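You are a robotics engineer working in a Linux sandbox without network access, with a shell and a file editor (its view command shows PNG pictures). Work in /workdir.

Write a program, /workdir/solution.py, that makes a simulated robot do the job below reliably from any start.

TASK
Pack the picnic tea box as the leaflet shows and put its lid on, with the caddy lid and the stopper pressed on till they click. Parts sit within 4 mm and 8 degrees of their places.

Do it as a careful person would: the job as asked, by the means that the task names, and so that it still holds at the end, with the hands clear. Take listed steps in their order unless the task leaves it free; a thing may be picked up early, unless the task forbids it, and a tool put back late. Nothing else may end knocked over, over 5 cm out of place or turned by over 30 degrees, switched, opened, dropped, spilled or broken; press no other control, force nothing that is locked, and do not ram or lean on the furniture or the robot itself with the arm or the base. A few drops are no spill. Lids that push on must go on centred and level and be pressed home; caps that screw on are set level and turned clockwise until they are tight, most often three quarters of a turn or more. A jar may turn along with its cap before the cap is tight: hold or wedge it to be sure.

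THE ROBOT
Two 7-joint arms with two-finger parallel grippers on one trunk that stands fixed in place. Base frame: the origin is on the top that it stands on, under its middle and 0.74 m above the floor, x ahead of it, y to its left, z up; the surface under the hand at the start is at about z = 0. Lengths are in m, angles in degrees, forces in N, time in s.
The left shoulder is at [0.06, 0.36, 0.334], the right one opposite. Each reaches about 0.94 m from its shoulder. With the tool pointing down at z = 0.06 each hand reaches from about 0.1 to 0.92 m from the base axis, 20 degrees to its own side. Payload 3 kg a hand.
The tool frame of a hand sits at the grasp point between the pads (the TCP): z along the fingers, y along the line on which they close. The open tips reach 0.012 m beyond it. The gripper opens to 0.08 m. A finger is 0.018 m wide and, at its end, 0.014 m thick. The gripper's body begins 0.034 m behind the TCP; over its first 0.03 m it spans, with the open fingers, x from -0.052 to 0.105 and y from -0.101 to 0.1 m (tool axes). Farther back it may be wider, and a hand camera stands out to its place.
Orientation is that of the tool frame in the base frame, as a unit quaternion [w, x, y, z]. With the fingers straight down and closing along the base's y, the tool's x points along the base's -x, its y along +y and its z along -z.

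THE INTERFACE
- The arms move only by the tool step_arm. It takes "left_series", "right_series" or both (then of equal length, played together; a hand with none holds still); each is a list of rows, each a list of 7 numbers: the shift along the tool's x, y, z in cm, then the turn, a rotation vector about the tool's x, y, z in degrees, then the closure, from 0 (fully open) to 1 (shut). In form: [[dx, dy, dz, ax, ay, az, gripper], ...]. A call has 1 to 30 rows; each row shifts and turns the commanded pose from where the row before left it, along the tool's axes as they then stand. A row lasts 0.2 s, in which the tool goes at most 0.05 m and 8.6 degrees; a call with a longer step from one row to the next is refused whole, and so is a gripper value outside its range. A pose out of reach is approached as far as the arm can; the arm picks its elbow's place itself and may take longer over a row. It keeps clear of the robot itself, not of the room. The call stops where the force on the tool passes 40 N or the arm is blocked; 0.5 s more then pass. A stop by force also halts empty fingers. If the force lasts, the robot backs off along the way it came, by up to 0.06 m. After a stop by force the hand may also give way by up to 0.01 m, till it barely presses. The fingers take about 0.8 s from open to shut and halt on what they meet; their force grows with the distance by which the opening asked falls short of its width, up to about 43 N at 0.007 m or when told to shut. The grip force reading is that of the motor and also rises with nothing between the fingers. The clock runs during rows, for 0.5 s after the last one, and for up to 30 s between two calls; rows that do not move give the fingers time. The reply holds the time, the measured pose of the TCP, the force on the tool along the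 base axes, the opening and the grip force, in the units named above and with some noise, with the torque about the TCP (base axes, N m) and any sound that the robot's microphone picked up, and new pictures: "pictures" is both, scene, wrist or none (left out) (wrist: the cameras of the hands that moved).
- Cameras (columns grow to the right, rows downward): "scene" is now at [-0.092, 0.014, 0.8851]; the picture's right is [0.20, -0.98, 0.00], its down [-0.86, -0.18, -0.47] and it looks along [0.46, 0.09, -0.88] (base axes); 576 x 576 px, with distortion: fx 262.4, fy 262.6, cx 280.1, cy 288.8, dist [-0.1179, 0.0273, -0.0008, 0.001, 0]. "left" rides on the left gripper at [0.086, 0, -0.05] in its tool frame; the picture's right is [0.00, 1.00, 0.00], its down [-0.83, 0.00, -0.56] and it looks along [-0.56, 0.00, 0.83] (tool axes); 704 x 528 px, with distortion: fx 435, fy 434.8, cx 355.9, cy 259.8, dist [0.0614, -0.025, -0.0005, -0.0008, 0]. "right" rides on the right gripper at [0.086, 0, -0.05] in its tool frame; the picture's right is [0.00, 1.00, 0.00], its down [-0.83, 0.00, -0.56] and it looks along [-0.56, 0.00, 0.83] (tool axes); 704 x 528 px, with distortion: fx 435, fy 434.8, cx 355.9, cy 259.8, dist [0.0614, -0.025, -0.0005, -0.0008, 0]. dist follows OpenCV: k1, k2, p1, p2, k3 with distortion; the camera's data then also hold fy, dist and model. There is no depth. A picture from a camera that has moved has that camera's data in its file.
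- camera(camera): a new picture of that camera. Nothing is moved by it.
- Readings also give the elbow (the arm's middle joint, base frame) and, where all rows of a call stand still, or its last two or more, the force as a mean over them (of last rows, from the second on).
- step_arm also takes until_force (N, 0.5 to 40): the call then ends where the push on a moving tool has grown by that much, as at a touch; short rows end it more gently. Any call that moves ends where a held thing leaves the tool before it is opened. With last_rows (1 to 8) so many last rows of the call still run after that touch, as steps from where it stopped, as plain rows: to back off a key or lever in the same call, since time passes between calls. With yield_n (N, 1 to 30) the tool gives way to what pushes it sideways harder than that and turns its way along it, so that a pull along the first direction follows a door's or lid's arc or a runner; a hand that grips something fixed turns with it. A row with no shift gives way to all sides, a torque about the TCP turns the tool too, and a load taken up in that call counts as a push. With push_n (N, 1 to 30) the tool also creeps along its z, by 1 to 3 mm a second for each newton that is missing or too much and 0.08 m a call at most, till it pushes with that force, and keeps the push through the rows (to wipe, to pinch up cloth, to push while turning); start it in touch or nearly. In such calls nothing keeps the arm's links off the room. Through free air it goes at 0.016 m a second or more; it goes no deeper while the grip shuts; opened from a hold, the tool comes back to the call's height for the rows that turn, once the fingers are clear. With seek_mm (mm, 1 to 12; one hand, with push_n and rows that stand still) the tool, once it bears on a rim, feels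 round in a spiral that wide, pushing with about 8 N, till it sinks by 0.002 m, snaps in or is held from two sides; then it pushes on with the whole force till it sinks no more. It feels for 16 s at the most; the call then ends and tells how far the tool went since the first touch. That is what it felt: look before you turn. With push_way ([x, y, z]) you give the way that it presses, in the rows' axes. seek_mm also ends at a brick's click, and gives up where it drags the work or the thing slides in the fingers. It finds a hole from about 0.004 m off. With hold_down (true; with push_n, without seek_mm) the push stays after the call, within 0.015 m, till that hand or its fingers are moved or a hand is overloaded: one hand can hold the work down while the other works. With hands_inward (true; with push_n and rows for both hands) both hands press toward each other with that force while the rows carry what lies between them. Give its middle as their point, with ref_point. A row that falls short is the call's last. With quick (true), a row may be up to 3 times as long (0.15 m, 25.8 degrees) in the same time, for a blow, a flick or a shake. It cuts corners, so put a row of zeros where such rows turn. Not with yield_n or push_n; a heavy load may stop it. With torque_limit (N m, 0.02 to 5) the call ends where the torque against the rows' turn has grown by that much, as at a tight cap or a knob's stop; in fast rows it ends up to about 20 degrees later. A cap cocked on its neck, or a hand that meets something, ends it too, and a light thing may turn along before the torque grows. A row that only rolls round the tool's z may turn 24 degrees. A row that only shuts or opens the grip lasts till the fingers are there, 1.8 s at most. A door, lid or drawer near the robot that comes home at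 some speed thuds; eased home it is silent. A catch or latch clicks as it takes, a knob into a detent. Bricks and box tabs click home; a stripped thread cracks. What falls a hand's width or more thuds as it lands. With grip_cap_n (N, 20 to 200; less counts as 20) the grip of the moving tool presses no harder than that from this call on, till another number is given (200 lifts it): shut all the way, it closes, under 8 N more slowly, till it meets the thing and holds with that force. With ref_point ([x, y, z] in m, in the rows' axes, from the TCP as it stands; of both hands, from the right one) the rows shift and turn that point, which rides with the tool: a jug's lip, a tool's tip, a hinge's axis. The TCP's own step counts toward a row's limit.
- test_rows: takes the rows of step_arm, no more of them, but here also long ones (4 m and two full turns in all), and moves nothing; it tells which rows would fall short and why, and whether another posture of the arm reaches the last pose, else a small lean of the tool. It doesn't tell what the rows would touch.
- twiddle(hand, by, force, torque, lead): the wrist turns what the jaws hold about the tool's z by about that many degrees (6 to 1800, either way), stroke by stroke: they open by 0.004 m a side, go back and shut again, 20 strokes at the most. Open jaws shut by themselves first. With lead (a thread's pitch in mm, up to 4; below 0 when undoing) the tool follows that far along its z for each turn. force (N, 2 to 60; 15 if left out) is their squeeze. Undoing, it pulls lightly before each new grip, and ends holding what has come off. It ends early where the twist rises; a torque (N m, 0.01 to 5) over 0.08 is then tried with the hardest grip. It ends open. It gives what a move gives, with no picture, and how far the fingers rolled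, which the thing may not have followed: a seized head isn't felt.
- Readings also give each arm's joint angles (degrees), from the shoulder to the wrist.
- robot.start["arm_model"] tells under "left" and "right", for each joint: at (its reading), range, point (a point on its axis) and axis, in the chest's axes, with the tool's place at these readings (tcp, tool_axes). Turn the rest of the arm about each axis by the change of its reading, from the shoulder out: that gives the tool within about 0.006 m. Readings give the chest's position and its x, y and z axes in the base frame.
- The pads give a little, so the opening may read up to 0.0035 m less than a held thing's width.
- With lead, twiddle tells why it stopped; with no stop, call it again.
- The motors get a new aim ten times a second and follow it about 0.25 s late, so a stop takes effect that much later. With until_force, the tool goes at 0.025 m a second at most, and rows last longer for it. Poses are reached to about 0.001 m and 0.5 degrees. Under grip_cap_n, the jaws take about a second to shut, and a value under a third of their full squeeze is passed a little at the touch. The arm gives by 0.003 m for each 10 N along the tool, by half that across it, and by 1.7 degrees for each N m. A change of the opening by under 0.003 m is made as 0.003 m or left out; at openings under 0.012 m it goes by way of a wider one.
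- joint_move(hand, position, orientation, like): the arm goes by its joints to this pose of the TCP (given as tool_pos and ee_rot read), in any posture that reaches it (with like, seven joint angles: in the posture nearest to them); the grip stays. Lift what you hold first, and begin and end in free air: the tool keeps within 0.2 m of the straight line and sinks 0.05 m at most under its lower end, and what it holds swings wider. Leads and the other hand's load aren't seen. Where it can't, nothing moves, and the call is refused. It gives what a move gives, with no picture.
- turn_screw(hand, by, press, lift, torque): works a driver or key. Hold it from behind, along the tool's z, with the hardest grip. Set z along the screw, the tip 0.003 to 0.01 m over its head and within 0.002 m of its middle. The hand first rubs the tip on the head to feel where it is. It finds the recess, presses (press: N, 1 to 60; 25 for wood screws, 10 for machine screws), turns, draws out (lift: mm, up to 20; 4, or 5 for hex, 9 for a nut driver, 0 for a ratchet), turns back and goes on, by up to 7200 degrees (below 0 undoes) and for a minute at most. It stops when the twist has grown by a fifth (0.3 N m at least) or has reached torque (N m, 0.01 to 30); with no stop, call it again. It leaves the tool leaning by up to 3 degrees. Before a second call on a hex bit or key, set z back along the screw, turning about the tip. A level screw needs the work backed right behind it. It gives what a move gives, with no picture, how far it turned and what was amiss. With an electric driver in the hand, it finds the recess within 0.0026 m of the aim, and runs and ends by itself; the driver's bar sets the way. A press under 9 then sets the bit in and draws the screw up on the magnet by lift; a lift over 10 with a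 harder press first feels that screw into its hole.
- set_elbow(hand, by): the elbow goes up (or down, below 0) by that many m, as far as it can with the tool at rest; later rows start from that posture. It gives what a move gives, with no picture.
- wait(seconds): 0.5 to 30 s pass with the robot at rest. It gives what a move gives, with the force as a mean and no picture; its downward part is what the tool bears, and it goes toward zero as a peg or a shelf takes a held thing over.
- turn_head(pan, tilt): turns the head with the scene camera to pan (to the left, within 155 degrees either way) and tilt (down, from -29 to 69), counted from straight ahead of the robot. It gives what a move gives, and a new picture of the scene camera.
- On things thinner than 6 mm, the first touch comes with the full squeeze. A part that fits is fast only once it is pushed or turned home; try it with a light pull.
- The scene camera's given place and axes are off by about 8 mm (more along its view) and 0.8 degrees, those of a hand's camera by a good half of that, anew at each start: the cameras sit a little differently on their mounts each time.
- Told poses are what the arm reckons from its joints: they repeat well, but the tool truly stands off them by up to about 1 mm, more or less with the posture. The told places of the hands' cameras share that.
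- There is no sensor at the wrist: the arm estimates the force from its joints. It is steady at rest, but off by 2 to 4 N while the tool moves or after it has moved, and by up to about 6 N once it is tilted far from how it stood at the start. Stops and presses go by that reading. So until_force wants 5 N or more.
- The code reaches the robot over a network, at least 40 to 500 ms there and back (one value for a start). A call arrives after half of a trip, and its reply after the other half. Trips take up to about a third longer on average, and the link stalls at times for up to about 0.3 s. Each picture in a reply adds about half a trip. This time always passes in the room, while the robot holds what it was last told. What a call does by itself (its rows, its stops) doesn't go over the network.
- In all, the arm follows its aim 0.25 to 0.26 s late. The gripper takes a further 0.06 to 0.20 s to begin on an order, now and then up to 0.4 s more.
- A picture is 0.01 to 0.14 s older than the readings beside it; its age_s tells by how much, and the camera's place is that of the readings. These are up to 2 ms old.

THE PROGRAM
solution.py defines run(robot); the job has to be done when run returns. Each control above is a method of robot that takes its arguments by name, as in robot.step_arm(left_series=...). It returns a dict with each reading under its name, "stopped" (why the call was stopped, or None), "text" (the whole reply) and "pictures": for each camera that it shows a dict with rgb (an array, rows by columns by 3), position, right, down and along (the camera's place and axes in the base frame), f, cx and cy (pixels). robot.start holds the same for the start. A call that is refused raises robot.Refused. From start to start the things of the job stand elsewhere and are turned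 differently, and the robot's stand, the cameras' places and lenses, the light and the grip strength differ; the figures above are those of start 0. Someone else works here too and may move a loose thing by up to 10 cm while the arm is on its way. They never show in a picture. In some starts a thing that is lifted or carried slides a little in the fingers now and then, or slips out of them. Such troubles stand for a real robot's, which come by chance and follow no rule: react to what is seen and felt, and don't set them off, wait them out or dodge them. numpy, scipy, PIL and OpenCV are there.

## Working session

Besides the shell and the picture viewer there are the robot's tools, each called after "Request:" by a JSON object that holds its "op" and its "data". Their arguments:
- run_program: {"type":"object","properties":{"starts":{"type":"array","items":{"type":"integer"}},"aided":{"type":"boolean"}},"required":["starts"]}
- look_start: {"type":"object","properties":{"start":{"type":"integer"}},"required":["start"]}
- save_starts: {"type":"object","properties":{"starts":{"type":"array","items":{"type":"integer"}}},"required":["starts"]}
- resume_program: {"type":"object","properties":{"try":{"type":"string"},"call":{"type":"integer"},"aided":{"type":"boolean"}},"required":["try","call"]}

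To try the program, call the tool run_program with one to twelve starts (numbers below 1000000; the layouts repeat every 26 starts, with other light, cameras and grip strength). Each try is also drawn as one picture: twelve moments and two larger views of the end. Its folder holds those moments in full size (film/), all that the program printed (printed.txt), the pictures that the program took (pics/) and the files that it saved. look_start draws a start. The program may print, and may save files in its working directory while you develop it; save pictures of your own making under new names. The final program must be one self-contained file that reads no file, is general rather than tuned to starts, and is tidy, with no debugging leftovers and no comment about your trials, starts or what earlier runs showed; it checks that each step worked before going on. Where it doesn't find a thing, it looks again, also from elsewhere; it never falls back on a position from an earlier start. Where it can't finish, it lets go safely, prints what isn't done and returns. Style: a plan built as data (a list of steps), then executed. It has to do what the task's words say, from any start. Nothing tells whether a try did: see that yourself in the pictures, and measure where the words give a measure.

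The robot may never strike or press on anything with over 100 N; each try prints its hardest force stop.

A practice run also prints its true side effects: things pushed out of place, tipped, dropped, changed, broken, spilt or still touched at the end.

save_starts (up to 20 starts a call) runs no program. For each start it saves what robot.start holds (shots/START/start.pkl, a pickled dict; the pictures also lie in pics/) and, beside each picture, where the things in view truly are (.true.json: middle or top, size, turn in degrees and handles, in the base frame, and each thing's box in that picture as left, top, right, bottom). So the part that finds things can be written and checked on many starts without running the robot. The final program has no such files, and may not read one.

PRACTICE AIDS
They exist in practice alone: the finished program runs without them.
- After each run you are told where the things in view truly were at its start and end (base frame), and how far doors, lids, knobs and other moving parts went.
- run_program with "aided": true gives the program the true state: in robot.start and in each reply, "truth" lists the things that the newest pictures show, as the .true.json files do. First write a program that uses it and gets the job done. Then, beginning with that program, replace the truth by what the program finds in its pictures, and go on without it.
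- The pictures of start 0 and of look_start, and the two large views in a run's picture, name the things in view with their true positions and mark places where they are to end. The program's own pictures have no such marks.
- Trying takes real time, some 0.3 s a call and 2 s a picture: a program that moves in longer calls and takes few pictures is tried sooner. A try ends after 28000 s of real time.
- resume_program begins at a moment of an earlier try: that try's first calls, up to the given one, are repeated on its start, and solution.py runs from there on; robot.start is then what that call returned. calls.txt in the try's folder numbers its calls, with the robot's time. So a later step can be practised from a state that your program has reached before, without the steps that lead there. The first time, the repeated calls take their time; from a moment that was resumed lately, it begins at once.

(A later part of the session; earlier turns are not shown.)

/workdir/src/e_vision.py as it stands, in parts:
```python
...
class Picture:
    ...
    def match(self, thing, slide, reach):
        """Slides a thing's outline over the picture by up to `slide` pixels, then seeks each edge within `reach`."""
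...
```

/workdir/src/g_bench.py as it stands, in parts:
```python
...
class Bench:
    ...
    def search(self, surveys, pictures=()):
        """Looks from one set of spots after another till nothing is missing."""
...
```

```bash
cd /workdir; ./lg 12_5 "STEP whisk" "no hand" 190 | head -50; echo; ./lg 12_1 "STEP scoop" "PROBE" 190 | head -70
```

```text
=== STEP whisk 235 444s
 plan whisk ('right', 'lean 20', 'score 9.1', tips=60, along=0.0, aside=0.0, cant=0.0, yaw=0.0, lying=False, cost=0.0), None) 2s
242 463s r 1 p [214.6 -553.5 200.1] F [0.2 -0.4 0.2] w 28.6 g 0 
244 pic whisk True sup 0.92/117 like 0.57 moved [0.5 0.4 0. ] [0. 0. 0.1] err [-0.7 0.1 0.3] tilt 0.0/0 
245 466s r 5 p [214.8 -552.4 104.3] F [-0.1 0.5 1.5] w 28.6 g 0 
 off [-0.5 0.5 -0.2] 0.2
247 pic whisk True sup 0.72/111 like 0.25 moved [-0. -0.2 0. ] [0. 0. 2.] err [-0.7 -0.1 0.3] tilt 0.0/0 
248 469s r 7 uf8 p [215.9 -552.7 74.2] F [-0.2 -0.1 0.8] w 28.6 g 0 
 off [0.6 0.4 0.3] 0.3
249 470s r 1 p [215.9 -552.7 74.2] F [0.2 0.5 1.2] w 15.7 g 42 
251 pic hold whisk 0.65/104 mv [-0.1 -0.3 0.2] [0.3 -0.1 0.1] true-hold [-0.6 -0.3 0. ] tilt 0.4/0
 hold whisk 0.71/101 mv [-0.6 -0.4 0.7] [0.9 -0.3 0.4]
252 473s r 4 p [216.8 -553.1 85.9] F [0.6 0.3 -1.1] w 15.7 g 43 
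 off [0.9 -0.4 -0.3] 0.0
253 475s r 6 p [215.9 -552. 199.8] F [-0.1 1.2 0.6] w 15.7 g 43 
 off [-0.9 1.1 -0.2] 0.0
254 476s join r 0 p [284.3 -518.9 202.7] F [-0.8 0.9 0.5] w 0.0 g 34 STOP stopped (right hand): the held thing left the tool; the commanded pose is now the measured one heard: thud | stopped
!!! SETBACK Lost('the whisk slipped out of the fingers')
257 pic accept whisk 1.54 err [-0.2 -0.6 2. ] tilt 90.0/97
 plan whisk None 0s
 plan whisk None 0s
 plan whisk ('right', 'lean 0', 'score 5.4', None, array([0., 0., 0.])) 1s
260 487s r 1 p [336.7 -538.2 199.9] F [-1.8 -0.1 0.3] w 0.0 g 33 
262 pic whisk True sup 0.73/100 like 0.47 moved [0.6 1.8 0. ] [-0. 0. 0.8] err [0.5 1.2 2. ] tilt 90.0/97 
263 491s r 7 p [338.6 -537.8 59.8] F [-0.8 -1.2 -0.7] w 0.0 g 34 
 off [0.4 -1.1 -0.2] 0.2
265 pic whisk False sup 0.37/88 like 0.21 moved [0. 0. 0.] [-0. -0. -0.] err [0.5 1.2 2. ] tilt 90.0/97 
!!! SETBACK Lost('the whisk is not where it was')
266 493s r 1 p [338.6 -537.3 59.9] F [-0.6 -0.6 0.2] w 12.1 g 0 
267 495s r 8 p [338.9 -536.9 200.8] F [0. 0.5 1.2] w 12.1 g 0 
 off [0.3 0.4 0.8] 0.0
271 pic accept whisk 1.55 err [-0.1 -0.1 2. ] tilt 90.0/97
 plan whisk None 0s
 plan whisk None 0s
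 plan whisk ('right', 'lean 0', 'score 5.4', None, array([0., 0., 0.])) 1s
274 507s r 1 p [337.4 -538.2 200.1] F [-0.8 0.4 0.4] w 0.0 g 33 
276 pic whisk True sup 0.66/99 like 0.47 moved [0.5 0.8 0. ] [0. -0. 1.1] err [0.5 0.7 2. ] tilt 90.0/97 
277 510s r 8 p [337.7 -537.3 59.9] F [-1.4 0.5 0.2] w 0.0 g 33 
 off [-0.8 -0. -0.1] 0.3
279 pic whisk False sup 0.31/88 like 0.21 moved [0. 0. 0.] [-0. 0. 0.] err [0.5 0.7 2. ] tilt 90.0/97 
!!! SETBACK Lost('the whisk is not where it was')
280 513s r 1 p [337.7 -537.3 59.8] F [-1.4 0.6 0.2] w 12.1 g 0 
281 515s r 8 p [337.1 -536.9 199.9] F [-0.6 -0.5 -0.5] w 12.1 g 0 
 off [-0.6 0.4 -0.1] 0.0
285 pic accept whisk 1.55 err [0.4 -0. 2. ] tilt 90.0/97
 plan whisk None 0s
 plan whisk None 0s
 plan whisk None 0s

=== STEP scoop case 627 1327s
 plan scoop case ('right', 'lean 0', 'score 10.4', tips=2, along=0, aside=0.0, cant=0.0, yaw=0.0, lying=False, cost=0.0), None) 1s
633 1349s r 1 p [513.8 -439.9 199.9] F [0.9 1. 0.5] w 29.0 g 0 
635 pic scoop case True sup 0.94/103 like 0.67 moved [-0.3 -0.6 0. ] [0. 0. -0.2] err [0.3 0.2 -0.4] tilt 0.0/0 dyaw 0.1 
636 1354s r 8 p [512.5 -440.9 45.2] F [0.2 1.2 0.4] w 29.0 g 0 
 off [-0.8 -0.1 -0. ] 0.4
638 pic scoop case True sup 0.94/116 like 0.51 moved [-0.5 0. 0. ] [0. 0. 0.2] err [-0.2 0.3 -0.4] tilt 0.0/0 dyaw 0.2 
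639 1358s r 7 uf8 p [513.5 -441.3 13.7] F [0.8 0.3 0.7] w 29.0 g 0 
 off [0.7 -0.6 0.2] 0.2
640 1360s r 1 p [513.6 -441.2 13.3] F [0.9 -0.2 -0.9] w 14.3 g 28 
642 pic hold scoop case 0.82/61 mv [-0.1 -0.1 -1. ] [-0. 0.2 -0. ] true-hold [0.6 -0.4 -0.8] tilt 0.3/0
 hold scoop case 0.88/58 mv [0.3 -0.1 -2.1] [0.1 -0.5 -0. ]
643 1364s r 4 p [514. -441.3 25.3] F [-0.8 0.2 -0.3] w 14.3 g 28 
 off [0.4 -0.1 0. ] 0.0
644 1366s r 9 p [513.4 -440.5 96.6] F [0.5 0.4 0.2] w 0.0 g 22 STOP r4: the held thing left the tool; the commanded pose is now the measured one 
!!! SETBACK Lost('the scoop case slipped out of the fingers')
645 1367s r 1 p [513.2 -440.6 96.4] F [-0.4 0.2 -0.5] w 12.0 g 0 
646 1369s r 6 p [512.4 -440.6 200.7] F [-0.2 0.1 -0.7] w 12.0 g 0 
 off [-0.8 0. 0.7] 0.1
650 pic accept scoop case 1.61 err [-0.5 -0.9 -0.4] tilt 0.0/0 dyaw 0.1
 plan scoop case ('right', 'lean 0', 'score 10.5', tips=2, along=0, aside=0.0, cant=0.0, yaw=0.0, lying=False, cost=0.0), None) 1s
653 1384s r 1 p [513. -440.2 199.9] F [0.3 0.3 -0.5] w 29.0 g 0 
655 pic scoop case True sup 0.94/103 like 0.68 moved [0.4 0.6 0. ] [0. 0. 0.1] err [-0.1 -0.4 -0.4] tilt 0.0/0 dyaw 0.3 
656 1389s r 8 p [515.1 -441.6 45.7] F [0.6 1. 1.4] w 29.0 g 0 
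 off [1.2 -1.2 0.5] 0.3
658 pic scoop case True sup 0.92/116 like 0.50 moved [0.1 0.5 0. ] [0. 0. -0.] err [0. 0.2 -0.4] tilt 0.0/0 dyaw 0.2 
659 1394s r 7 uf8 p [513.6 -439.8 13.2] F [0.6 0.1 0.8] w 29.0 g 0 
 off [-0.4 0. -0.3] 0.3
660 1396s r 1 p [513.4 -440.1 13.1] F [0.2 0.1 0.5] w 14.3 g 28 
662 pic hold scoop case 0.87/61 mv [-0.1 -0.1 -0.4] [0. -0. -0.] true-hold [-0.3 0.4 -0.5] tilt 0.3/0
 hold scoop case 0.88/61 mv [-0.1 -0.1 -0.8] [0.1 -0.4 -0. ]
663 1400s r 3 p [513.4 -440.4 25.6] F [0.3 1.5 -0.2] w 14.3 g 28 
 off [0. -0.3 0.5] 0.0
664 1402s r 9 p [514. -439.7 199.6] F [1.1 0.8 -0.6] w 14.3 g 29 
 off [0.6 0.7 -0.4] 0.0
667 pic hold scoop case 0.64/49 mv [-0.1 -0.1 -0.5] [0. 0.1 -0. ] true-hold [0.2 0.2 0.5] tilt 0.3/1
 hold scoop case 0.68/46 mv [-0.7 0. -2.4] [-0.1 -2.8 -0.2]
 box None sup 0.00/0 like 0.00 moved [0. 0. 0.] [0. 0. -0.] err [-1.7 0.2 0. ] tilt 0.0/0 dyaw 0.4 
 tray True sup 0.80/268 like 0.60 moved [1.9 -0. 0. ] [0. 0. -0.4] err [0.7 0.8 0. ] tilt 0.0/0 dyaw 0.2 
668 1410s r 1 p [351.7 -53.2 200. ] F [-0.5 0.1 0.2] w 14.3 g 28 
 off [-0. -0.1 -0.1] 0.5
669 1414s r 13 uf8 p [351.5 -53.7 135. ] F [-0.1 0.6 0.5] w 14.3 g 28 
 off [-0.2 -0.6 -0.1] 0.3
671 pic hold scoop case 0.71/48 mv [-0. -0.1 -0.5] [0. 0.1 -0.1] true-hold [0.1 0.5 0.6] tilt 0.2/1
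 hold scoop case 0.71/48 mv [-0.1 -0.1 -0.8] [0.1 -0.3 -0.1]
672 1418s r 3 uf8 p [352.4 -50.5 123.7] F [0. 1.6 0.8] w 14.3 g 29 
 off [0.4 0.6 -0.4] 0.3
673 1419s r 1 uf8 p [351.6 -51.9 121.7] F [0.8 1.6 0.7] w 14.3 g 28 
 off [-0.4 -0.8 0.1] 0.3
674 1422s r 13 uf6 p [352. -51.4 109.1] F [0.9 -0.6 1.5] w 14.3 g 28 STOP r11: touch 
```

```bash
cd /workdir; ./lg 12_1 "STEP lid" "END" 260 | head -40; echo; ./lg 12_7 "INSERT stopper" "no hand" 190 | head -40
```

```text
=== STEP lid 702 1487s
 plan lid ('left', 'lean 60', 'score 3.1', tips=17, along=-28, aside=0.0, cant=0.0, yaw=0.0, lying=False, cost=1.8666666666666667), None) 8s
710 pic box None sup 0.00/0 like 0.00 moved [0. 0. 0.] [0. 0. -0.] err [1.3 -0.8 0. ] tilt 0.0/0 dyaw 0.4 
 tray True sup 0.73/598 like 0.59 moved [-1.5 0.3 0. ] [0. 0. 0.5] err [-1.6 1. 0. ] tilt 0.0/0 dyaw 0.7 
712 1525s l 1 p [153. 186.6 200. ] F [2.3 -2.5 0. ] w 33.8 g 0 
714 pic lid True sup 0.97/140 like 0.73 moved [2.6 2.4 0. ] [0. 0. 0.2] err [-0.2 0.7 0. ] tilt 0.0/0 dyaw 0.1 
715 1530s l 7 p [155.6 189.5 63.7] F [3.6 -1.1 0.2] w 33.8 g 0 
 off [0.3 0.4 -0.3] 0.3
717 pic lid True sup 0.88/148 like 0.66 moved [0.7 -1.2 0. ] [0. 0. 0.2] err [0.5 -0.5 0. ] tilt 0.0/0 dyaw 0.3 
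718 1535s l 7 uf8 p [156.2 188.3 36.8] F [3.3 -0.2 0.4] w 33.8 g 0 STOP r7: touch 
!!! SETBACK Setback('the left hand fell short')
719 1536s l 1 p [156.2 188.3 36.9] F [3.2 -0.4 -0.3] w 45.8 g 0 
720 1539s l 9 p [155.9 187.7 200.2] F [3.5 -2.9 -2.4] w 45.8 g 0 
 off [-0.3 -0.6 0.2] 0.1
 plan lid ('left', 'lean 60', 'score 3.2', tips=17, along=28, aside=0.0, cant=0.0, yaw=0.0, lying=False, cost=1.8666666666666667), None) 21s
724 pic box None sup 0.00/0 like 0.00 moved [0. 0. 0.] [0. 0. -0.] err [1.3 -0.8 0. ] tilt 0.0/0 dyaw 0.4 
 tray True sup 0.73/598 like 0.54 moved [-0. 0.1 0. ] [0. 0. -0.1] err [-1.6 1.1 0. ] tilt 0.0/0 dyaw 0.7 
726 1572s l 1 p [156.2 187.9 199.9] F [4.1 -1.8 -0.1] w 33.8 g 0 
728 pic lid True sup 0.98/143 like 0.73 moved [-0.3 0.8 0. ] [0. 0. -0.1] err [-0.9 0.3 0. ] tilt 0.0/0 dyaw 0.2 
729 1576s l 7 p [155.1 189.6 63.6] F [2.9 -2.8 1.1] w 33.8 g 0 
 off [-0.6 0.8 -0.4] 0.2
731 pic lid True sup 0.86/149 like 0.66 moved [-0.1 -0.8 0. ] [0. 0. 0.1] err [-1. -0.5 0. ] tilt 0.0/0 dyaw 0.3 
732 1581s l 7 uf8 p [155.8 188.6 37.1] F [1.2 -1.8 0.5] w 33.8 g 0 STOP r7: touch 
!!! SETBACK Setback('the left hand fell short')
733 1583s l 1 p [155.8 188.6 37.1] F [1.1 -2.1 0.2] w 45.8 g 0 
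734 1586s l 9 p [155.1 188.1 200.1] F [1.1 -3.1 -2.9] w 45.8 g 0 
 off [-0.7 -0.5 0.1] 0.2
 plan lid ('left', 'lean 60', 'score 3.2', tips=17, along=-28, aside=0.0, cant=0.0, yaw=0.0, lying=False, cost=1.8666666666666667), None) 12s
738 pic box None sup 0.00/0 like 0.00 moved [0. 0. 0.] [0. 0. -0.] err [1.3 -0.8 0. ] tilt 0.0/0 dyaw 0.4 
 tray True sup 0.73/598 like 0.55 moved [-0.4 0.2 0. ] [0. 0. 0.] err [-2. 1.4 0. ] tilt 0.0/0 dyaw 0.7 
740 1610s l 1 p [155.7 188.3 199.8] F [2.4 -2.1 0.4] w 33.8 g 0 
742 pic lid True sup 0.97/142 like 0.74 moved [-0.1 0.9 0. ] [0. 0. -0.2] err [-1. 0.4 0. ] tilt 0.0/0 dyaw 0.0 
743 1614s l 7 p [155.5 189.1 63.8] F [2.4 -2. -0.6] w 33.8 g 0 
 off [-0. 0.3 -0.2] 0.3
745 pic lid True sup 0.90/148 like 0.66 moved [0.6 -0.6 0. ] [0. 0. 0.] err [-0.4 -0.2 0. ] tilt 0.0/0 dyaw 0.1 
746 1619s l 7 uf8 p [156.4 188.8 36.8] F [2.4 -1.9 0.8] w 33.8 g 0 STOP r7: touch 
!!! SETBACK Setback('the left hand fell short')
747 1620s l 1 p [156.4 188.7 36.8] F [3. -1.7 0.6] w 45.8 g 0 
748 1623s l 9 p [156.2 188.1 199.7] F [3.1 -1.8 -2.8] w 45.8 g 0 
 off [-0.2 -0.6 -0.3] 0.3

 INSERT stopper stand True [-0.2 -0.2 0.7]
 release stopper z 7.7 in box [-109.2 -345.2 7.7]
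386 719s r 1 p [372.1 -599.1 31.1] F [-3.5 1.1 2.3] w 28.7 g 0 
387 720s r 5 p [371.6 -598.7 51.2] F [-2.5 0.6 1.3] w 28.7 g 0 
 off [-0.5 0.4 0.1] 0.0
388 723s r 8 p [371.7 -598.8 200.1] F [-1.5 -1.7 1.6] w 28.7 g 0 
 off [0.1 -0.1 0.1] 0.0
391 pic stand True sup 0.96/81 like 0.76 moved [-0.1 -0.1 0. ] [0. 0. 0.2] 
 stopper True sup 0.53/47 like 0.82 moved [0.8 1.9 -0. ] [0. 0. 0.] err [1.6 1.7 -0.5] tilt 0.0/0 
 plan stopper ('right', 'lean 0', 'score 9.7', tips=13, along=0.0, aside=0.0, cant=0.0, yaw=0.0, lying=False, cost=0.0), None) 1s
393 730s r 1 p [366.7 -593.2 199.7] F [-3.6 1.8 0.5] w 28.7 g 0 
395 pic stopper False sup 0.45/44 like 0.84 moved [0. 0. 0.] [0. 0. 0.] err [1.6 1.7 -0.5] tilt 0.0/0 
!!! SETBACK Lost('the stopper is not where it was')
399 pic accept stopper 1.29 err [-306.3 146.8 -13.5] tilt 90.0/0
 plan stopper None 1s
 plan stopper None 4s
 plan stopper None 1s
```

```bash
cd /workdir; for s in 0 1 3 4 5 7; do tail -1 runs/012_start$s/log.txt; ls runs/012_start$s/pics/*.png | wc -l; ls -l --time-style=full-iso runs/012_start$s/ | awk '{print $7,$9}' | grep -E "log.txt|film.png|calls"| tr '\n' ' '; echo; done; nproc; ./lg 12_1 "STEP tray" "PROBE" 190 | head -24; python rv.py 12_7 391 395:stopper,stand:c 12_4 $(grep -B3 "tray is not" runs/012_start4/log.txt | grep picture | awk '{print $1":tray"}' | head -2)
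```

```text
END 756s cpu 124
64
00:00:00.000000000 calls.txt 00:00:00.000000000 film.png 20:30:35.594661165 log.txt 
END 1803s cpu 269
147
00:00:00.000000000 calls.txt 00:00:00.000000000 film.png 20:53:20.322997477 log.txt 
END 1385s cpu 165
124
00:00:00.000000000 calls.txt 00:00:00.000000000 film.png 20:48:36.634685865 log.txt 
END 1281s cpu 156
125
00:00:00.000000000 calls.txt 00:00:00.000000000 film.png 20:44:39.946623246 log.txt 
END 519s cpu 103
52
00:00:00.000000000 calls.txt 00:00:00.000000000 film.png 20:23:01.874681541 log.txt 
END 736s cpu 143
69
00:00:00.000000000 calls.txt 00:00:00.000000000 film.png 20:30:25.118661636 log.txt 
2
=== STEP tray 490 1062s
 plan tray ('right', 'lean 0', 'score 11.9', tips=21, along=0.0, aside=66.5, cant=0.0, yaw=0.0, lying=False, cost=0.0), None) 1s
493 pic box True sup 0.82/391 like 0.67 moved [0.3 -0.1 0. ] [0. 0. -0.1] err [-0. -0.2 0. ] tilt 0.0/0 dyaw 0.2 
495 1076s r 1 p [378.7 249.4 200. ] F [1.2 0.4 -0.5] w 23.1 g 0 
497 pic tray True sup 0.78/463 like 0.47 moved [0.3 -0.7 0. ] [0. 0. -0.3] err [-0.2 0.4 0. ] tilt 0.0/0 dyaw -0.3 
498 1082s r 7 p [379.8 248.8 67.2] F [0.7 1.6 0.3] w 23.1 g 0 
 off [0.9 -0.2 -0.8] 0.1
500 pic tray False sup 0.46/199 like 0.20 moved [0. 0. 0.] [0. 0. 0.] err [-0.2 0.4 0. ] tilt 0.0/0 dyaw -0.3 
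!!! SETBACK Lost('the tray is not where it was')
501 1086s r 1 p [379.8 248.8 67.5] F [0.6 1.5 0.2] w 35.1 g 0 
502 1088s r 7 p [378.1 249.3 200.3] F [0.6 1.2 0.3] w 35.1 g 0 
 off [-1.7 0.5 0.3] 0.0
510 pic accept tray 1.51 err [-1.6 1. 0. ] tilt 0.0/0 dyaw 0.0
 plan tray ('left', 'lean 0', 'score 11.9', tips=21, along=0.0, aside=66.5, cant=0.0, yaw=0.0, lying=False, cost=0.0), None) 1s
513 pic box True sup 0.84/438 like 0.53 moved [-1.4 0.7 0. ] [0. 0. 0.5] err [-1.4 0.4 0. ] tilt 0.0/0 dyaw 0.7 
515 1122s l 1 p [454.6 140.5 199.7] F [-1. -1. 0.1] w 23.3 g 0 
517 pic tray True sup 0.74/413 like 0.53 moved [-0.3 -0.5 0. ] [0. 0. 0.2] err [-1.9 0.5 0. ] tilt 0.0/0 dyaw 0.2 
518 1127s l 7 p [453.3 140.4 68.1] F [1.4 0. 0.6] w 23.3 g 0 
 off [-0.1 0.2 0.1] 0.3
520 pic tray True sup 0.49/221 like 0.72 moved [-0. -0.5 0. ] [0. 0. -0.] err [-2. 0. 0.] tilt 0.0/0 dyaw 0.2 
521 1133s l 8 uf8 p [453.5 139.4 32.6] F [1.7 1. 1. ] w 23.3 g 0 
 off [0.1 -0.3 0.1] 0.3
522 1134s l 1 p [453.6 139.5 32.7] F [1.8 1.2 1.1] w 6.7 g 28 
524 pic hold tray 0.50/78 mv [-0.8 -0.1 0.9] [-0.3 -0.3 -0.4] true-hold [1.1 0.3 0.1] tilt 0.0/0
```

View /workdir/tmp/a.png

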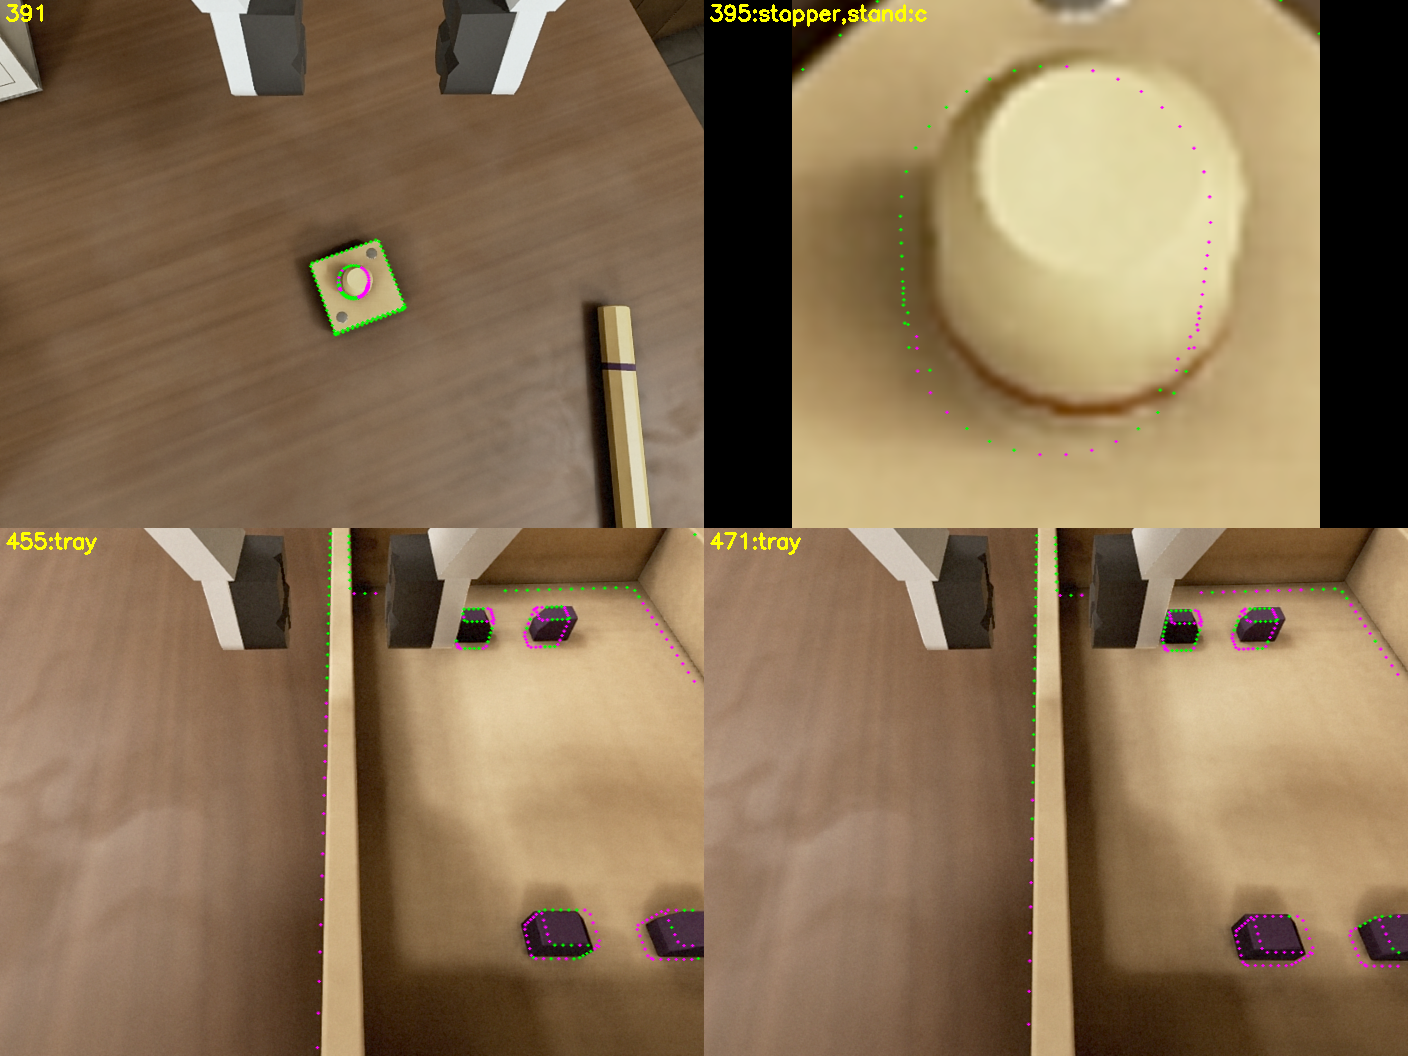

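```bash
cd /workdir; python - <<'E'
import re,glob,numpy as np,collections
np.set_printoptions(precision=1,suppress=True)
D=collections.defaultdict(list)
for f in sorted(glob.glob('runs/012_*/log.txt')):
    n=0
    for l in open(f):
        m=re.match(r'(\d+) picture',l)
        if m: n=m.group(1)
        m=re.search(r'hold (.*?) \d\.\d\d/.*true-hold \[(.*?)\] tilt (\S+)/(\d+)',l)
        if m:
            v=np.array(m.group(2).split(),float); D[m.group(1)].append((*v,float(m.group(4))))
            if np.abs(v).max()>2.6: print(f[5:15],n,m.group(1),v,m.group(3),m.group(4))
for k,v in D.items(): v=np.array(v); print(k,len(v),'med',np.median(v,0),'sd',v.std(0))
E
grep -h "is not where" -B2 runs/01[012]_*/log.txt | grep "refit.*False" | cut -c1-170
```

```text
012_start1 183 caddy lid [0.6 0.5 2.8] 0.4 0
012_start1 280 tube [ 0.3 -0.7  3.8] 0.4 0
012_start1 529 tray [1.8 1.4 8.7] 0.2 3
012_start1 533 tray [0.6 2.6 6. ] 0.2 6
012_start1 559 tray [-1.7  2.4  5.5] 0.3 1
012_start1 563 tray [-1.2  2.2  5. ] 0.7 2
012_start1 569 tray [-1.5  2.2  4.5] 0.3 1
012_start1 573 tray [-1.   2.8  5. ] 0.1 1
012_start1 580 tray [-1.2  1.7  4.3] 0.0 1
012_start5 71 bowl [-1.3 -0.6  3.4] 0.4 1
bowl 18 med [-0.3 -0.3  0.9  1. ] sd [1.5 0.5 0.8 0.5]
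caddy 18 med [ 1.9 -0.1 -0.6  0. ] sd [0.6 0.4 0.3 0.4]
caddy lid 22 med [ 0.5 -0.2  0.1  0. ] sd [0.6 0.4 0.7 0.3]
tube 26 med [-0.2  0.2  0.1  0. ] sd [0.5 0.4 0.8 0.4]
whisk 16 med [ 0.1 -0.1  0.1  0. ] sd [0.5 0.4 0.4 0.5]
flask 19 med [0.7 0.  0.  0. ] sd [0.7 0.5 0.3 1.2]
stopper 25 med [ 0.4  0.1 -0.2  0. ] sd [ 0.6  0.4  0.5 41.8]
tray 35 med [0.6 0.2 0.2 1. ] sd [1.  1.  2.3 1.2]
scoop case 10 med [ 0.2  0.1 -0.2  0. ] sd [0.3 0.4 0.5 0.4]
lid 14 med [-0.2 -0.3 -0.4  0. ] sd [0.8 0.3 0.4 4.5]
   refit bowl False sup 0.02/99 like 0.02 moved [0. 0. 0.] [ 0.  0. -0.] err [ 12.1 -70.5   0.3] tilt 0.0/0 
   refit caddy lid False sup 0.01/53 like 0.00 moved [0. 0. 0.] [0. 0. 0.] err [-7.1 77.6  0.4] tilt 0.0/0 
   refit caddy lid False sup 0.03/47 like 0.17 moved [0. 0. 0.] [-0. -0. -0.] err [-32.9  -8.9   7.5] tilt 3.6/62 
   refit stopper False sup 0.34/48 like 0.00 moved [0. 0. 0.] [-0.  0.  0.] err [-0.6  1.2  0.9] tilt 90.2/90 
   refit stopper False sup 0.59/48 like 0.00 moved [0. 0. 0.] [-0. -0. -0.] err [-0.5  1.2  0.5] tilt 90.0/90 
   refit stopper False sup 0.65/48 like 0.00 moved [0. 0. 0.] [ 0. -0.  0.] err [-0.6  1.1  0.5] tilt 90.0/90 
   refit tray False sup 0.46/199 like 0.20 moved [0. 0. 0.] [0. 0. 0.] err [-0.2  0.4  0. ] tilt 0.0/0 dyaw -0.3 
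   refit tray False sup 0.41/231 like 0.27 moved [0. 0. 0.] [0. 0. 0.] err [-0.8  0.6  0. ] tilt 0.0/0 dyaw -0.5 
   refit tray False sup 0.41/234 like 0.28 moved [0. 0. 0.] [0. 0. 0.] err [-0.8 -0.3  0. ] tilt 0.0/0 dyaw -0.5 
   refit tray False sup 0.50/239 like 0.28 moved [0. 0. 0.] [0. 0. 0.] err [-0.3 -0.4  0. ] tilt 0.0/0 dyaw -0.1 
   refit whisk False sup 0.37/88 like 0.21 moved [0. 0. 0.] [-0. -0. -0.] err [0.5 1.2 2. ] tilt 90.0/97 
   refit whisk False sup 0.31/88 like 0.21 moved [0. 0. 0.] [-0.  0.  0.] err [0.5 0.7 2. ] tilt 90.0/97 
   refit stopper False sup 0.45/44 like 0.84 moved [0. 0. 0.] [0. 0. 0.] err [ 1.6  1.7 -0.5] tilt 0.0/0 
```

```bash
cd /workdir; cat t_prof.py; cat vis.py; cat t_plan.py; cat t_find.py; cat data.py
```

```text
from vis import *
cal=pickle.load(open('tmp/cal.pkl','rb'))
names=sys.argv[1].split(',')
for name in names:
  groups={}; errs=[]; ims=[]; sups=[]
  for r in RUNS[::int(sys.argv[2]) if len(sys.argv)>2 else 1]:
    idx=load(r); things,arms=world(); th=things[name]
    for e in idx[:10][::-1]: take_truth(things,e['truth'])
    for h in arms: arms[h].mount=cal[r,h][0]
    for e in idx:
        take_truth(things,e['truth'])
        if not(e['tag'].rsplit('_',1)[0]==name or name=='box' and e['tag'] in('cal0','cal2') or name==e['tag']): continue
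        if e['hand']=='left' and r[-2:] in('t8','16'): continue
        P0=th.pose.copy(); p=pic(e,arms)
        if name=='stopper':
            best=None
            for y in range(0,360,30):
                th.pose=about(P0[:3,3]+P0[:3,2]*0.0145,turn('z',y))@P0; s=fit([p],th,spread(3,3,0,0,0,20),8)
                if best is None or s[0]>best[0][0]: best=(s,th.pose)
            s,th.pose=best; P0=shift(*(P0[:3,3]+P0[:3,2]*0.0145-th.pose[:3,2]*0.0145-th.pose[:3,3]))@th.pose
        else:
            things['stopper'].pose=None
            s=fit([p],th,spread(4,4,0,0,0,2 if len(th.spins)<9 else 0),8)
        errs.append(np.r_[(th.pose-P0)[:2,3]*1000,((th.pose-P0)[:2,3]*1000)@unit(P0[:2,3]-p.eye[:2])]); sups.append(s[0])
        if len(ims)<8: ims.append(draw(p,[th],crop=380))
        m=p.match(th,0,5); miss=-p.misses(th,m); P=m.points[m.found]; N=m.normals[m.found]
        ch=p.edges(th)[0][m.found]; firsts=np.cumsum([0]+[len(l.quads) for l in th.lofts])
        for k,(x,n,d,c) in enumerate(zip(P,N,miss,ch)):
            li=np.searchsorted(firsts,th.sides[c,0],'right')-1; l=th.lofts[li]; a,b=(th.sides[c]-firsts[li])//l.sides
            y=carry(inverse(l.at),[x])[0]
            if l.sides==4: er=np.array([np.sign(y[0]),0,0]) if abs(y[0])-l.stretch>abs(y[1]) else np.array([0,np.sign(y[1]),0])
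            else: er=unit(y*[1,1,0])
            key=(li,'ring',max(a,b),tuple((l.profile[max(a,b)]*1000).round(1).tolist())) if a!=b else (li,'side',a,tuple((l.profile[a]*1000).round(1).tolist()))
            if l.sides==4 and a!=b: key+=('x' if er[0] else 'y',)
            W=th.pose@l.at; uv=p.project(carry(W,np.array([y,y+er*MM,y+UP*MM,y+[MM,0,0],y+[0,MM,0]])))
            groups.setdefault(key,[]).append([*((uv[1:]-uv[0])@n),d])
  errs=np.array(errs); print(name,len(errs),'err sd',errs.std(0),'mean',errs.mean(0),'max',abs(errs).max(0),'support',np.percentile(sups,[0,10,50]))
  for k in sorted(groups):
    A=np.array(groups[k])
    if len(A)<40: continue
    cols=[0] if k[1]=='side' else [0,1,2,3] if k[0]>0 else [0,1]
    f=lambda x:np.r_[A[:,cols]@x-A[:,4],x*0.7]
    x=least_squares(f,np.zeros(len(cols)),loss='cauchy',f_scale=0.8).x
    print('   ',k[0],k[1],*k[3:],len(A),'d',x,'res %.2f'%np.median(abs(f(x))))
  sheet(ims,4,f'tmp/p_{name}.png')
import build,sys,time; exec(build.source(['dev_truth.py']))
from data import *
np.set_printoptions(precision=2,suppress=True,linewidth=220)
class FA:
    def __init__(s,scene): s.scene=scene; s.mount=np.eye(4)
def world():
    things=catalogue(); scene=list(things.values())
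    st=pickle.load(open('/workdir/shots/0/start.pkl','rb'))
    scene+=[Chain(st['arm_model'][h],st['chest position']).foot for h in ('left','right')]
    return things,{h:FA(scene) for h in ('left','right')}
def pic(e,arms):
    a=arms[e['hand']]; a.pose=e['tool']; a.opening=e['opening']; return Picture(dict(e['shot'],rgb=rgb(e)),a)
def draw(p,things,crop=None,zoom=1,gamma=0.7,found=True):
    im=(255*(p.shot['rgb']/255.)**gamma).astype(np.uint8)[...,::-1].copy(); o=np.zeros(2)
    if crop:
        uv=p.project(carry(things[0].pose,things[0].points)); c=(uv.max(0)+uv.min(0))/2; half=(uv.max(0)-uv.min(0)).max()/2*1.15+4; zoom=crop/2/half; o=c-half
    im=cv2.warpAffine(im,np.array([[zoom,0,-o[0]*zoom],[0,zoom,-o[1]*zoom]]),(crop,crop) if crop else (int(704*zoom),int(528*zoom)),flags=cv2.INTER_CUBIC)
    for t in things:
        m=p.match(t,0,2); uv=(p.project(carry(t.pose,m.points))-o)*zoom
        for q,f in zip(uv,m.found): cv2.circle(im,tuple(np.round(q*16).astype(int).tolist()),16,(0,255,0) if f else (255,0,255),-1,cv2.LINE_AA,4)
    return im[::-1,::-1].copy()
def sheet(ims,cols,out='tmp/a.png'):
    ims=list(ims)
    while len(ims)%cols: ims.append(ims[0]*0)
    cv2.imwrite(out,np.vstack([np.hstack(ims[i:i+cols]) for i in range(0,len(ims),cols)]))
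def mvec(m): return np.r_[m[:3,3]*1000,np.degrees(Rotation.from_matrix(m[:3,:3]).as_rotvec())]
import build,sys,time; G={}; exec(build.source(['dev_truth.py']),G); globals().update(G)
from fake import Fake
from data import *
np.set_printoptions(precision=2,suppress=True,linewidth=220)
STANDS=pickle.load(open('tmp/stands.pkl','rb'))
for i in map(int,sys.argv[1:]):
    r=Fake(i,G); p=Packer(r); T=p.things; take_truth(T,r.start['truth'])
    if i<24:
        for e in load(RUNS[i])[:10][::-1]: take_truth(T,e['truth'])
        for n,pose in STANDS[i].items(): T[n].pose=pose
    else: T['stand'].pose=shift(0.4,-0.6)
    line='%2d '%i; t=time.time()
    for step in PLAN[:6]+[PLAN[6].by_way_of]+PLAN[6:]:
        part=T[step.part]; line+=' |'
        if part.pose is None: line+=' %s ?'%step.part[:5]; part.pose=p.seat(step); continue
        say=lambda m:'%s%.0f'%(m.approach.arm.name[0],angle_between((part.pose@m.tool)[:3,2],-UP))
        for k in range(4):
            m=plan_carry(p.arms,part,p.seat(step)@part.spins)
            if m: line+=' '+say(m); break
            goals=free_places(p.arms,part,p.seat(step)[:3,3]); m=plan_carry(p.arms,part,goals)
            if m:
                line+=' MOVE'+say(m); part.pose=goals[m.approach.arm.approach(goals@m.tool,0.03,ignore=part).choice]; continue
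            m=plan_push(p.arms,part)
            if m: line+=' PUSH'+say(m)+str((m.push[:2]*100).round().astype(int)); part.pose=shift(*m.push*0.9)@part.pose; continue
            line+=' '+step.part.upper()+'!!!!'; break
        part.pose=p.seat(step)
        if step.holder=='stand': part.pose=shift(z=-0.004)@part.pose
    print(line,round(time.time()-t),flush=True)
from vis import *
cal=pickle.load(open('tmp/cal.pkl','rb')); out={}
for i in range(int(sys.argv[1]),24,int(sys.argv[2])):
    r=RUNS[i]; idx=load(r); things,arms=world(); T,_=world()
    for e in idx[:10][::-1]: take_truth(T,e['truth'])
    ps=[pic(e,arms) for e in idx if e['tag']=='survey']; t=time.time()
    s,things['leaflet'].pose=find_leaflet(ps,things['leaflet']); line='%2d L%.2f/%2.0f'%(i,s,1000*np.linalg.norm(things['leaflet'].centre-T['leaflet'].centre))
    s,P=max((find([p],things['box'],[0]) for p in ps),key=itemgetter(0)); line+=' B%.2f/%2.0f/%d'%(s,1000*np.linalg.norm((P-T['box'].pose)[:3,3]),angle_between(P[:3,0],T['box'].pose[:3,0]))
    things['box'].pose=T['box'].pose
    for h in arms: arms[h].mount=cal[r,h][0]
    s,things['leaflet'].pose=find_leaflet(ps,things['leaflet']); line+=' L%.2f/%2.0f'%(s,1000*np.linalg.norm(things['leaflet'].centre-T['leaflet'].centre))
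    for n,th in things.items():
        if th.pose is not None: continue
        s,th.pose=find(ps,th,th.tilts[:1]); line+=' %s%.2f/%.0f'%(n[:3],s,1000*np.linalg.norm(th.centre-T[n].centre) if T[n].pose is not None and th.pose is not None else -1)
    out[i]={n:things[n].pose for n in ('stand','stopper')}; print(line,round(time.time()-t),flush=True)
pickle.dump(out,open('tmp/stands%s.pkl'%sys.argv[1],'wb'))
import pickle,glob,cv2,numpy as np,json
def load(run):
    idx=pickle.load(open(run+'/index.pkl','rb')); files=sorted(f for f in glob.glob(run+'/pics/*.png') if '/000_' not in f)
    assert len(idx)==len(files)
    for e,f in zip(idx,files): e['file']=f
    return idx
def rgb(e): return cv2.imread(e['file'])[...,::-1].copy()
RUNS=sorted(glob.glob('/workdir/runs/00[89]_start*'),key=lambda r:int(r.split('start')[1]))
```

```bash
cd /workdir; for s in 1 5; do echo "--- $s"; ./lg 12_$s "STEP" "" 150 | grep -E "STEP|hold|SETBACK" | sed -e 's/mv \[[^]]*\] \[[^]]*\] true-hold/T/' | awk '/ T /{printf "%s", $0; next} /hold/{print " ||",$0; next} {print}' | sed -e 's/ pic hold//; s/ hold//' | cut -c1-150 | head -64; done
```

```text
--- 1
=== STEP bowl 72 208s
87 bowl 0.67/75 T [-0.5 1.4 0.2] tilt 0.1/1 ||  bowl 0.52/69 mv [2.1 -0.5 -2.7] [0. -0.4 0.4]
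92 bowl 0.38/71 T [-1.6 -0.3 0.4] tilt 0.1/1 ||  bowl 0.48/69 mv [0.4 -0.5 1.3] [0.5 0.1 0. ]
96 bowl 0.39/43 T [-1.3 -0.4 0.4] tilt 0.1/1 ||  bowl 0.44/29 mv [1.7 0.6 -3.7] [-0.2 -3.7 0.1]
=== STEP caddy 127 343s
142 caddy 0.72/155 T [2.4 0.3 -0.9] tilt 0.2/0 ||  caddy 0.71/155 mv [0.9 -0.1 -1.1] [0.1 -0. -0. ]
148 caddy 0.67/151 T [2.2 0.4 -0.7] tilt 0.2/1 ||  caddy 0.65/151 mv [0.2 -0.1 -0.9] [0.1 0.6 0.1]
152 caddy 0.66/153 T [2. 0.1 -0.2] tilt 0.5/0 ||  caddy 0.66/153 mv [-0.3 -0.1 -0.7] [0.3 0.5 -0.2]
=== STEP caddy lid 160 412s
172 caddy lid 0.63/89 T [-0.3 -0.3 0.4] tilt 0.3/0 ||  caddy lid 0.60/87 mv [-0.3 -0.1 -0.1] [0.4 -0. -0.1]
179 caddy lid 0.67/88 T [0.6 0. -0.1] tilt 0.1/0 ||  caddy lid 0.64/88 mv [-0.2 -0.1 -0.1] [0.3 1.1 -0.1]
183 caddy lid 0.39/108 T [0.6 0.5 2.8] tilt 0.4/0 ||  caddy lid 0.69/108 mv [-2. -0.1 2.4] [0.9 4.7 0. ]
=== STEP tube 205 501s
222 tube 0.81/84 T [0.7 -0.2 0.1] tilt 0.2/0 ||  tube 0.80/85 mv [-1.2 -0.6 0.7] [0.1 0.5 0.2]
227 tube 0.85/85 T [0.4 0.1 0.2] tilt 0.2/0 ||  tube 0.84/83 mv [-1.3 -0.7 -0.1] [-0.2 -1. 0.1]
231 tube 0.59/78 T [0.3 0.3 -0.1] tilt 0.3/1 ||  tube 0.67/77 mv [-3.5 -0.2 2.1] [0.2 0.4 0.3]
259 tube 0.61/85 T [-0.5 0.7 -0.6] tilt 0.6/1 ||  tube 0.78/83 mv [-1.8 -0.6 -0.4] [-0.2 -2.4 0.1]
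263 tube 0.53/78 T [-0.8 0.5 -0.4] tilt 0.3/1 ||  tube 0.68/77 mv [-3.9 -0.2 1.8] [0.2 -0.9 0.3]
269 tube 0.61/85 T [-0.4 -0.2 0.1] tilt 0.6/1 ||  tube 0.81/83 mv [-1.7 -0.6 -0.4] [-0.2 -2.4 0.1]
273 tube 0.57/78 T [-0.6 0.5 0.1] tilt 0.4/1 ||  tube 0.67/77 mv [-3.9 -0.2 2.3] [0.3 -0.2 0.3]
!!! SETBACK Setback('the tube does not go into its place')
280 tube 0.52/91 T [0.3 -0.7 3.8] tilt 0.4/0 ||  tube 0.61/98 mv [-1.5 -0.6 3.7] [0.2 -0.3 -0. ]
296 tube 0.80/85 T [-0.2 0.3 -0.3] tilt 0.0/0 ||  tube 0.82/85 mv [-1.5 -0.4 0.4] [0.3 0.3 0.1]
301 tube 0.84/86 T [-0.5 0.6 -0.9] tilt 0.1/0 ||  tube 0.84/84 mv [-1.7 -0.3 -0.3] [-0.1 -1.2 0.1]
305 tube 0.57/78 T [-0.2 0.7 0.2] tilt 0.1/0 ||  tube 0.65/82 mv [-3.9 0.1 2. ] [0.3 0.2 0.2]
=== STEP whisk 313 721s
324 whisk 0.78/88 T [0.7 0.3 0.4] tilt 0.5/0 ||  whisk 0.81/89 mv [-0.2 -0.3 1.1] [0.2 1.8 0. ]
329 whisk 0.80/109 T [1.1 -0.3 0. ] tilt 0.2/0 ||  whisk 0.83/107 mv [-0.5 -0.3 1.3] [0.3 2. -0. ]
333 whisk 0.78/110 T [0.8 -0. -0.2] tilt 0.4/0 ||  whisk 0.79/108 mv [1.1 -0.4 -0.9] [0.3 -1.1 -0. ]
=== STEP flask 342 775s
353 flask 0.61/92 T [0.5 0.1 0.1] tilt 0.5/0 ||  flask 0.62/88 mv [2. 0. -1.2] [-0.2 -0.2 -0.1]
358 flask 0.82/96 T [0.6 0.9 -0.2] tilt 0.1/1 ||  flask 0.80/94 mv [0.6 -0.4 -0.7] [0.5 -1. -0. ]
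362 flask 0.63/90 T [0.4 1.2 -0. ] tilt 0.1/1 ||  flask 0.65/91 mv [-3.4 -0.5 1. ] [0.5 -2.4 -0.1]
=== STEP stopper 392 867s
409 stopper 0.59/33 T [0.4 -0.1 -0.7] tilt 89.7/90 ||  stopper 0.65/43 mv [6.9 -0.4 -5.1] [0.2 3.2 0.3]
416 stopper 0.64/52 T [-0.6 -0.2 -0.2] tilt 0.1/0 ||  stopper 0.57/58 mv [-9.7 -0. 4.8] [0.1 -12.1 0.1]
420 stopper 0.77/41 T [-0.2 0.5 -0.2] tilt 0.1/0 ||  stopper 0.47/43 mv [-6.4 -0. 2.9] [-0. -11.2 0. ]
459 stopper 0.67/71 T [0.9 0.3 -0.3] tilt 0.2/0 ||  stopper 0.71/66 mv [1.2 -0.1 -0.6] [0. 4.4 -0. ]
464 stopper 0.69/58 T [1.1 0.4 -0.1] tilt 0.3/0 ||  stopper 0.67/59 mv [0.4 -0. -0.6] [-0.1 -0.2 0. ]
468 stopper 0.79/81 T [0.9 0.2 0.5] tilt 0.3/0 ||  stopper 0.81/82 mv [0.3 -0. -0.7] [0. -1.8 0. ]
=== STEP tray 490 1062s
!!! SETBACK Lost('the tray is not where it was')
524 tray 0.50/78 T [1.1 0.3 0.1] tilt 0.0/0 ||  tray 0.79/58 mv [-1.4 -0.4 -0.8] [0.5 -3.2 -0.2]
529 tray 0.34/58 T [1.8 1.4 8.7] tilt 0.2/3 ||  tray 0.58/64 mv [1.7 -1. 3. ] [0.4 -2.4 0.6]
533 tray 0.61/64 T [0.6 2.6 6. ] tilt 0.2/6 ||  tray 0.54/101 mv [-1.7 0.2 4.8] [0.8 1.9 -0.1]
559 tray 0.44/63 T [-1.7 2.4 5.5] tilt 0.3/1 ||  tray 0.59/72 mv [-1.3 0. 1.2] [0.3 -3.5 -0.1]
563 tray 0.42/63 T [-1.2 2.2 5. ] tilt 0.7/2 ||  tray 0.57/72 mv [-1.6 0.1 2. ] [0.6 -3. -0.1]
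569 tray 0.44/63 T [-1.5 2.2 4.5] tilt 0.3/1 ||  tray 0.54/72 mv [-1.1 -0. 0.6] [0.2 -3.8 -0. ]
573 tray 0.42/63 T [-1. 2.8 5. ] tilt 0.1/1 ||  tray 0.59/72 mv [-1.3 0. 1.1] [0.3 -3.5 -0. ]
!!! SETBACK Setback('the tray does not go into its place')
580 tray 0.40/61 T [-1.2 1.7 4.3] tilt 0.0/1 ||  tray 0.74/71 mv [-2.9 0.4 4.7] [0.5 -2.4 -0.2]
599 tray 0.53/74 T [1.1 0.5 0.2] tilt 0.2/0 ||  tray 0.82/59 mv [-1. -0.4 -0.8] [0.4 -3.2 -0.2]
604 tray 0.82/60 T [2. 1.9 0.6] tilt 0.1/3 ||  tray 0.77/58 mv [0. -0.1 -0.6] [0.5 -0.5 0.1]
608 tray 0.84/59 T [1.4 0.9 1.5] tilt 0.3/3 ||  tray 0.81/58 mv [-0. -0.2 -0.5] [0.4 -0.4 0.1]
614 tray 0.66/60 T [1.8 0.8 0.9] tilt 0.4/1 ||  tray 0.80/59 mv [-0.2 -0.1 -0.4] [0.4 -1.7 0. ]
618 tray 0.72/59 T [1.2 1.4 1.3] tilt 0.2/2 ||  tray 0.86/59 mv [-0.2 -0.2 -0.3] [0.4 -1.6 0. ]
=== STEP scoop case 627 1327s
642 scoop case 0.82/61 T [0.6 -0.4 -0.8] tilt 0.3/0 ||  scoop case 0.88/58 mv [0.3 -0.1 -2.1] [0.1 -0.5 -0. ]
!!! SETBACK Lost('the scoop case slipped out of the fingers')
662 scoop case 0.87/61 T [-0.3 0.4 -0.5] tilt 0.3/0 ||  scoop case 0.88/61 mv [-0.1 -0.1 -0.8] [0.1 -0.4 -0. ]
667 scoop case 0.64/49 T [0.2 0.2 0.5] tilt 0.3/1 ||  scoop case 0.68/46 mv [-0.7 0. -2.4] [-0.1 -2.8 -0.2]
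671 scoop case 0.71/48 T [0.1 0.5 0.6] tilt 0.2/1 ||  scoop case 0.71/48 mv [-0.1 -0.1 -0.8] [0.1 -0.3 -0.1]
=== STEP lid 702 1487s
!!! SETBACK Setback('the left hand fell short')
--- 5
=== STEP bowl 45 94s
62 bowl 0.69/57 T [-2.5 -0.5 0.6] tilt 0.1/1 ||  bowl 0.69/53 mv [-0.3 0.4 -2.4] [0. -0.2 0.1]
67 bowl 0.37/53 T [-2. 0.1 1.2] tilt 0.1/1 ||  bowl 0.58/52 mv [-0.3 0.4 -2.1] [-0.4 -0.4 0.1]
71 bowl 0.64/42 T [-1.3 -0.6 3.4] tilt 0.4/1 ||  bowl 0.67/42 mv [-0.5 -0.5 2.1] [-0.3 1. 0.2]
=== STEP caddy 102 225s
118 caddy 0.80/148 T [1.8 -0.6 -0.7] tilt 0.4/0 ||  caddy 0.80/145 mv [0.6 -0.1 -0.9] [0.3 -0.5 0. ]
123 caddy 0.69/150 T [1.7 0. -0.3] tilt 0.0/0 ||  caddy 0.68/148 mv [0.9 -0.1 -0.9] [0.6 0.9 0.2]
127 caddy 0.76/153 T [1.9 -0.3 -0.1] tilt 0.0/0 ||  caddy 0.75/152 mv [0.2 -0.1 -0.6] [0.3 -0.2 0. ]
=== STEP caddy lid 135 279s
147 caddy lid 0.77/83 T [0.3 -0.4 0.4] tilt 0.2/0 ||  caddy lid 0.81/83 mv [-0.5 -0. 0.3] [0.2 -0.2 -0. ]
153 caddy lid 0.66/86 T [-0.7 -0.1 0.1] tilt 0.0/0 ||  caddy lid 0.71/86 mv [-1.2 -0.1 0.8] [-0.3 -1.8 0.1]
157 caddy lid 0.64/87 T [-0.8 -0.2 0. ] tilt 0.1/0 ||  caddy lid 0.63/89 mv [-2.8 -0.1 0.6] [-0.2 4.6 0. ]
=== STEP tube 178 344s
195 tube 0.68/89 T [0.2 0.6 0.1] tilt 0.3/0 ||  tube 0.69/89 mv [-0.2 0.6 -0.8] [-0.2 0.1 -0.1]
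200 tube 0.56/88 T [-0. -0.1 0.2] tilt 0.2/0 ||  tube 0.55/88 mv [-1.2 0.3 -0.5] [0.1 -0.6 -0.1]
204 tube 0.62/68 T [-0.4 0.5 -0.2] tilt 0.1/0 ||  tube 0.62/67 mv [-2. 0.3 -0.3] [0.1 -1.2 -0.2]
=== STEP whisk 235 444s
251 whisk 0.65/104 T [-0.6 -0.3 0. ] tilt 0.4/0 ||  whisk 0.71/101 mv [-0.6 -0.4 0.7] [0.9 -0.3 0.4]
!!! SETBACK Lost('the whisk slipped out of the fingers')
!!! SETBACK Lost('the whisk is not where it was')
!!! SETBACK Lost('the whisk is not where it was')
!!! SETBACK Setback('no hand can bring the whisk to its place')
!!! SETBACK Setback('no hand can bring the whisk to its place')
!!! SETBACK Setback('no hand can bring the whisk to its place')
!!! SETBACK Setback('no hand can bring the whisk to its place')
!!! SETBACK Setback('no hand can bring the whisk to its place')
```

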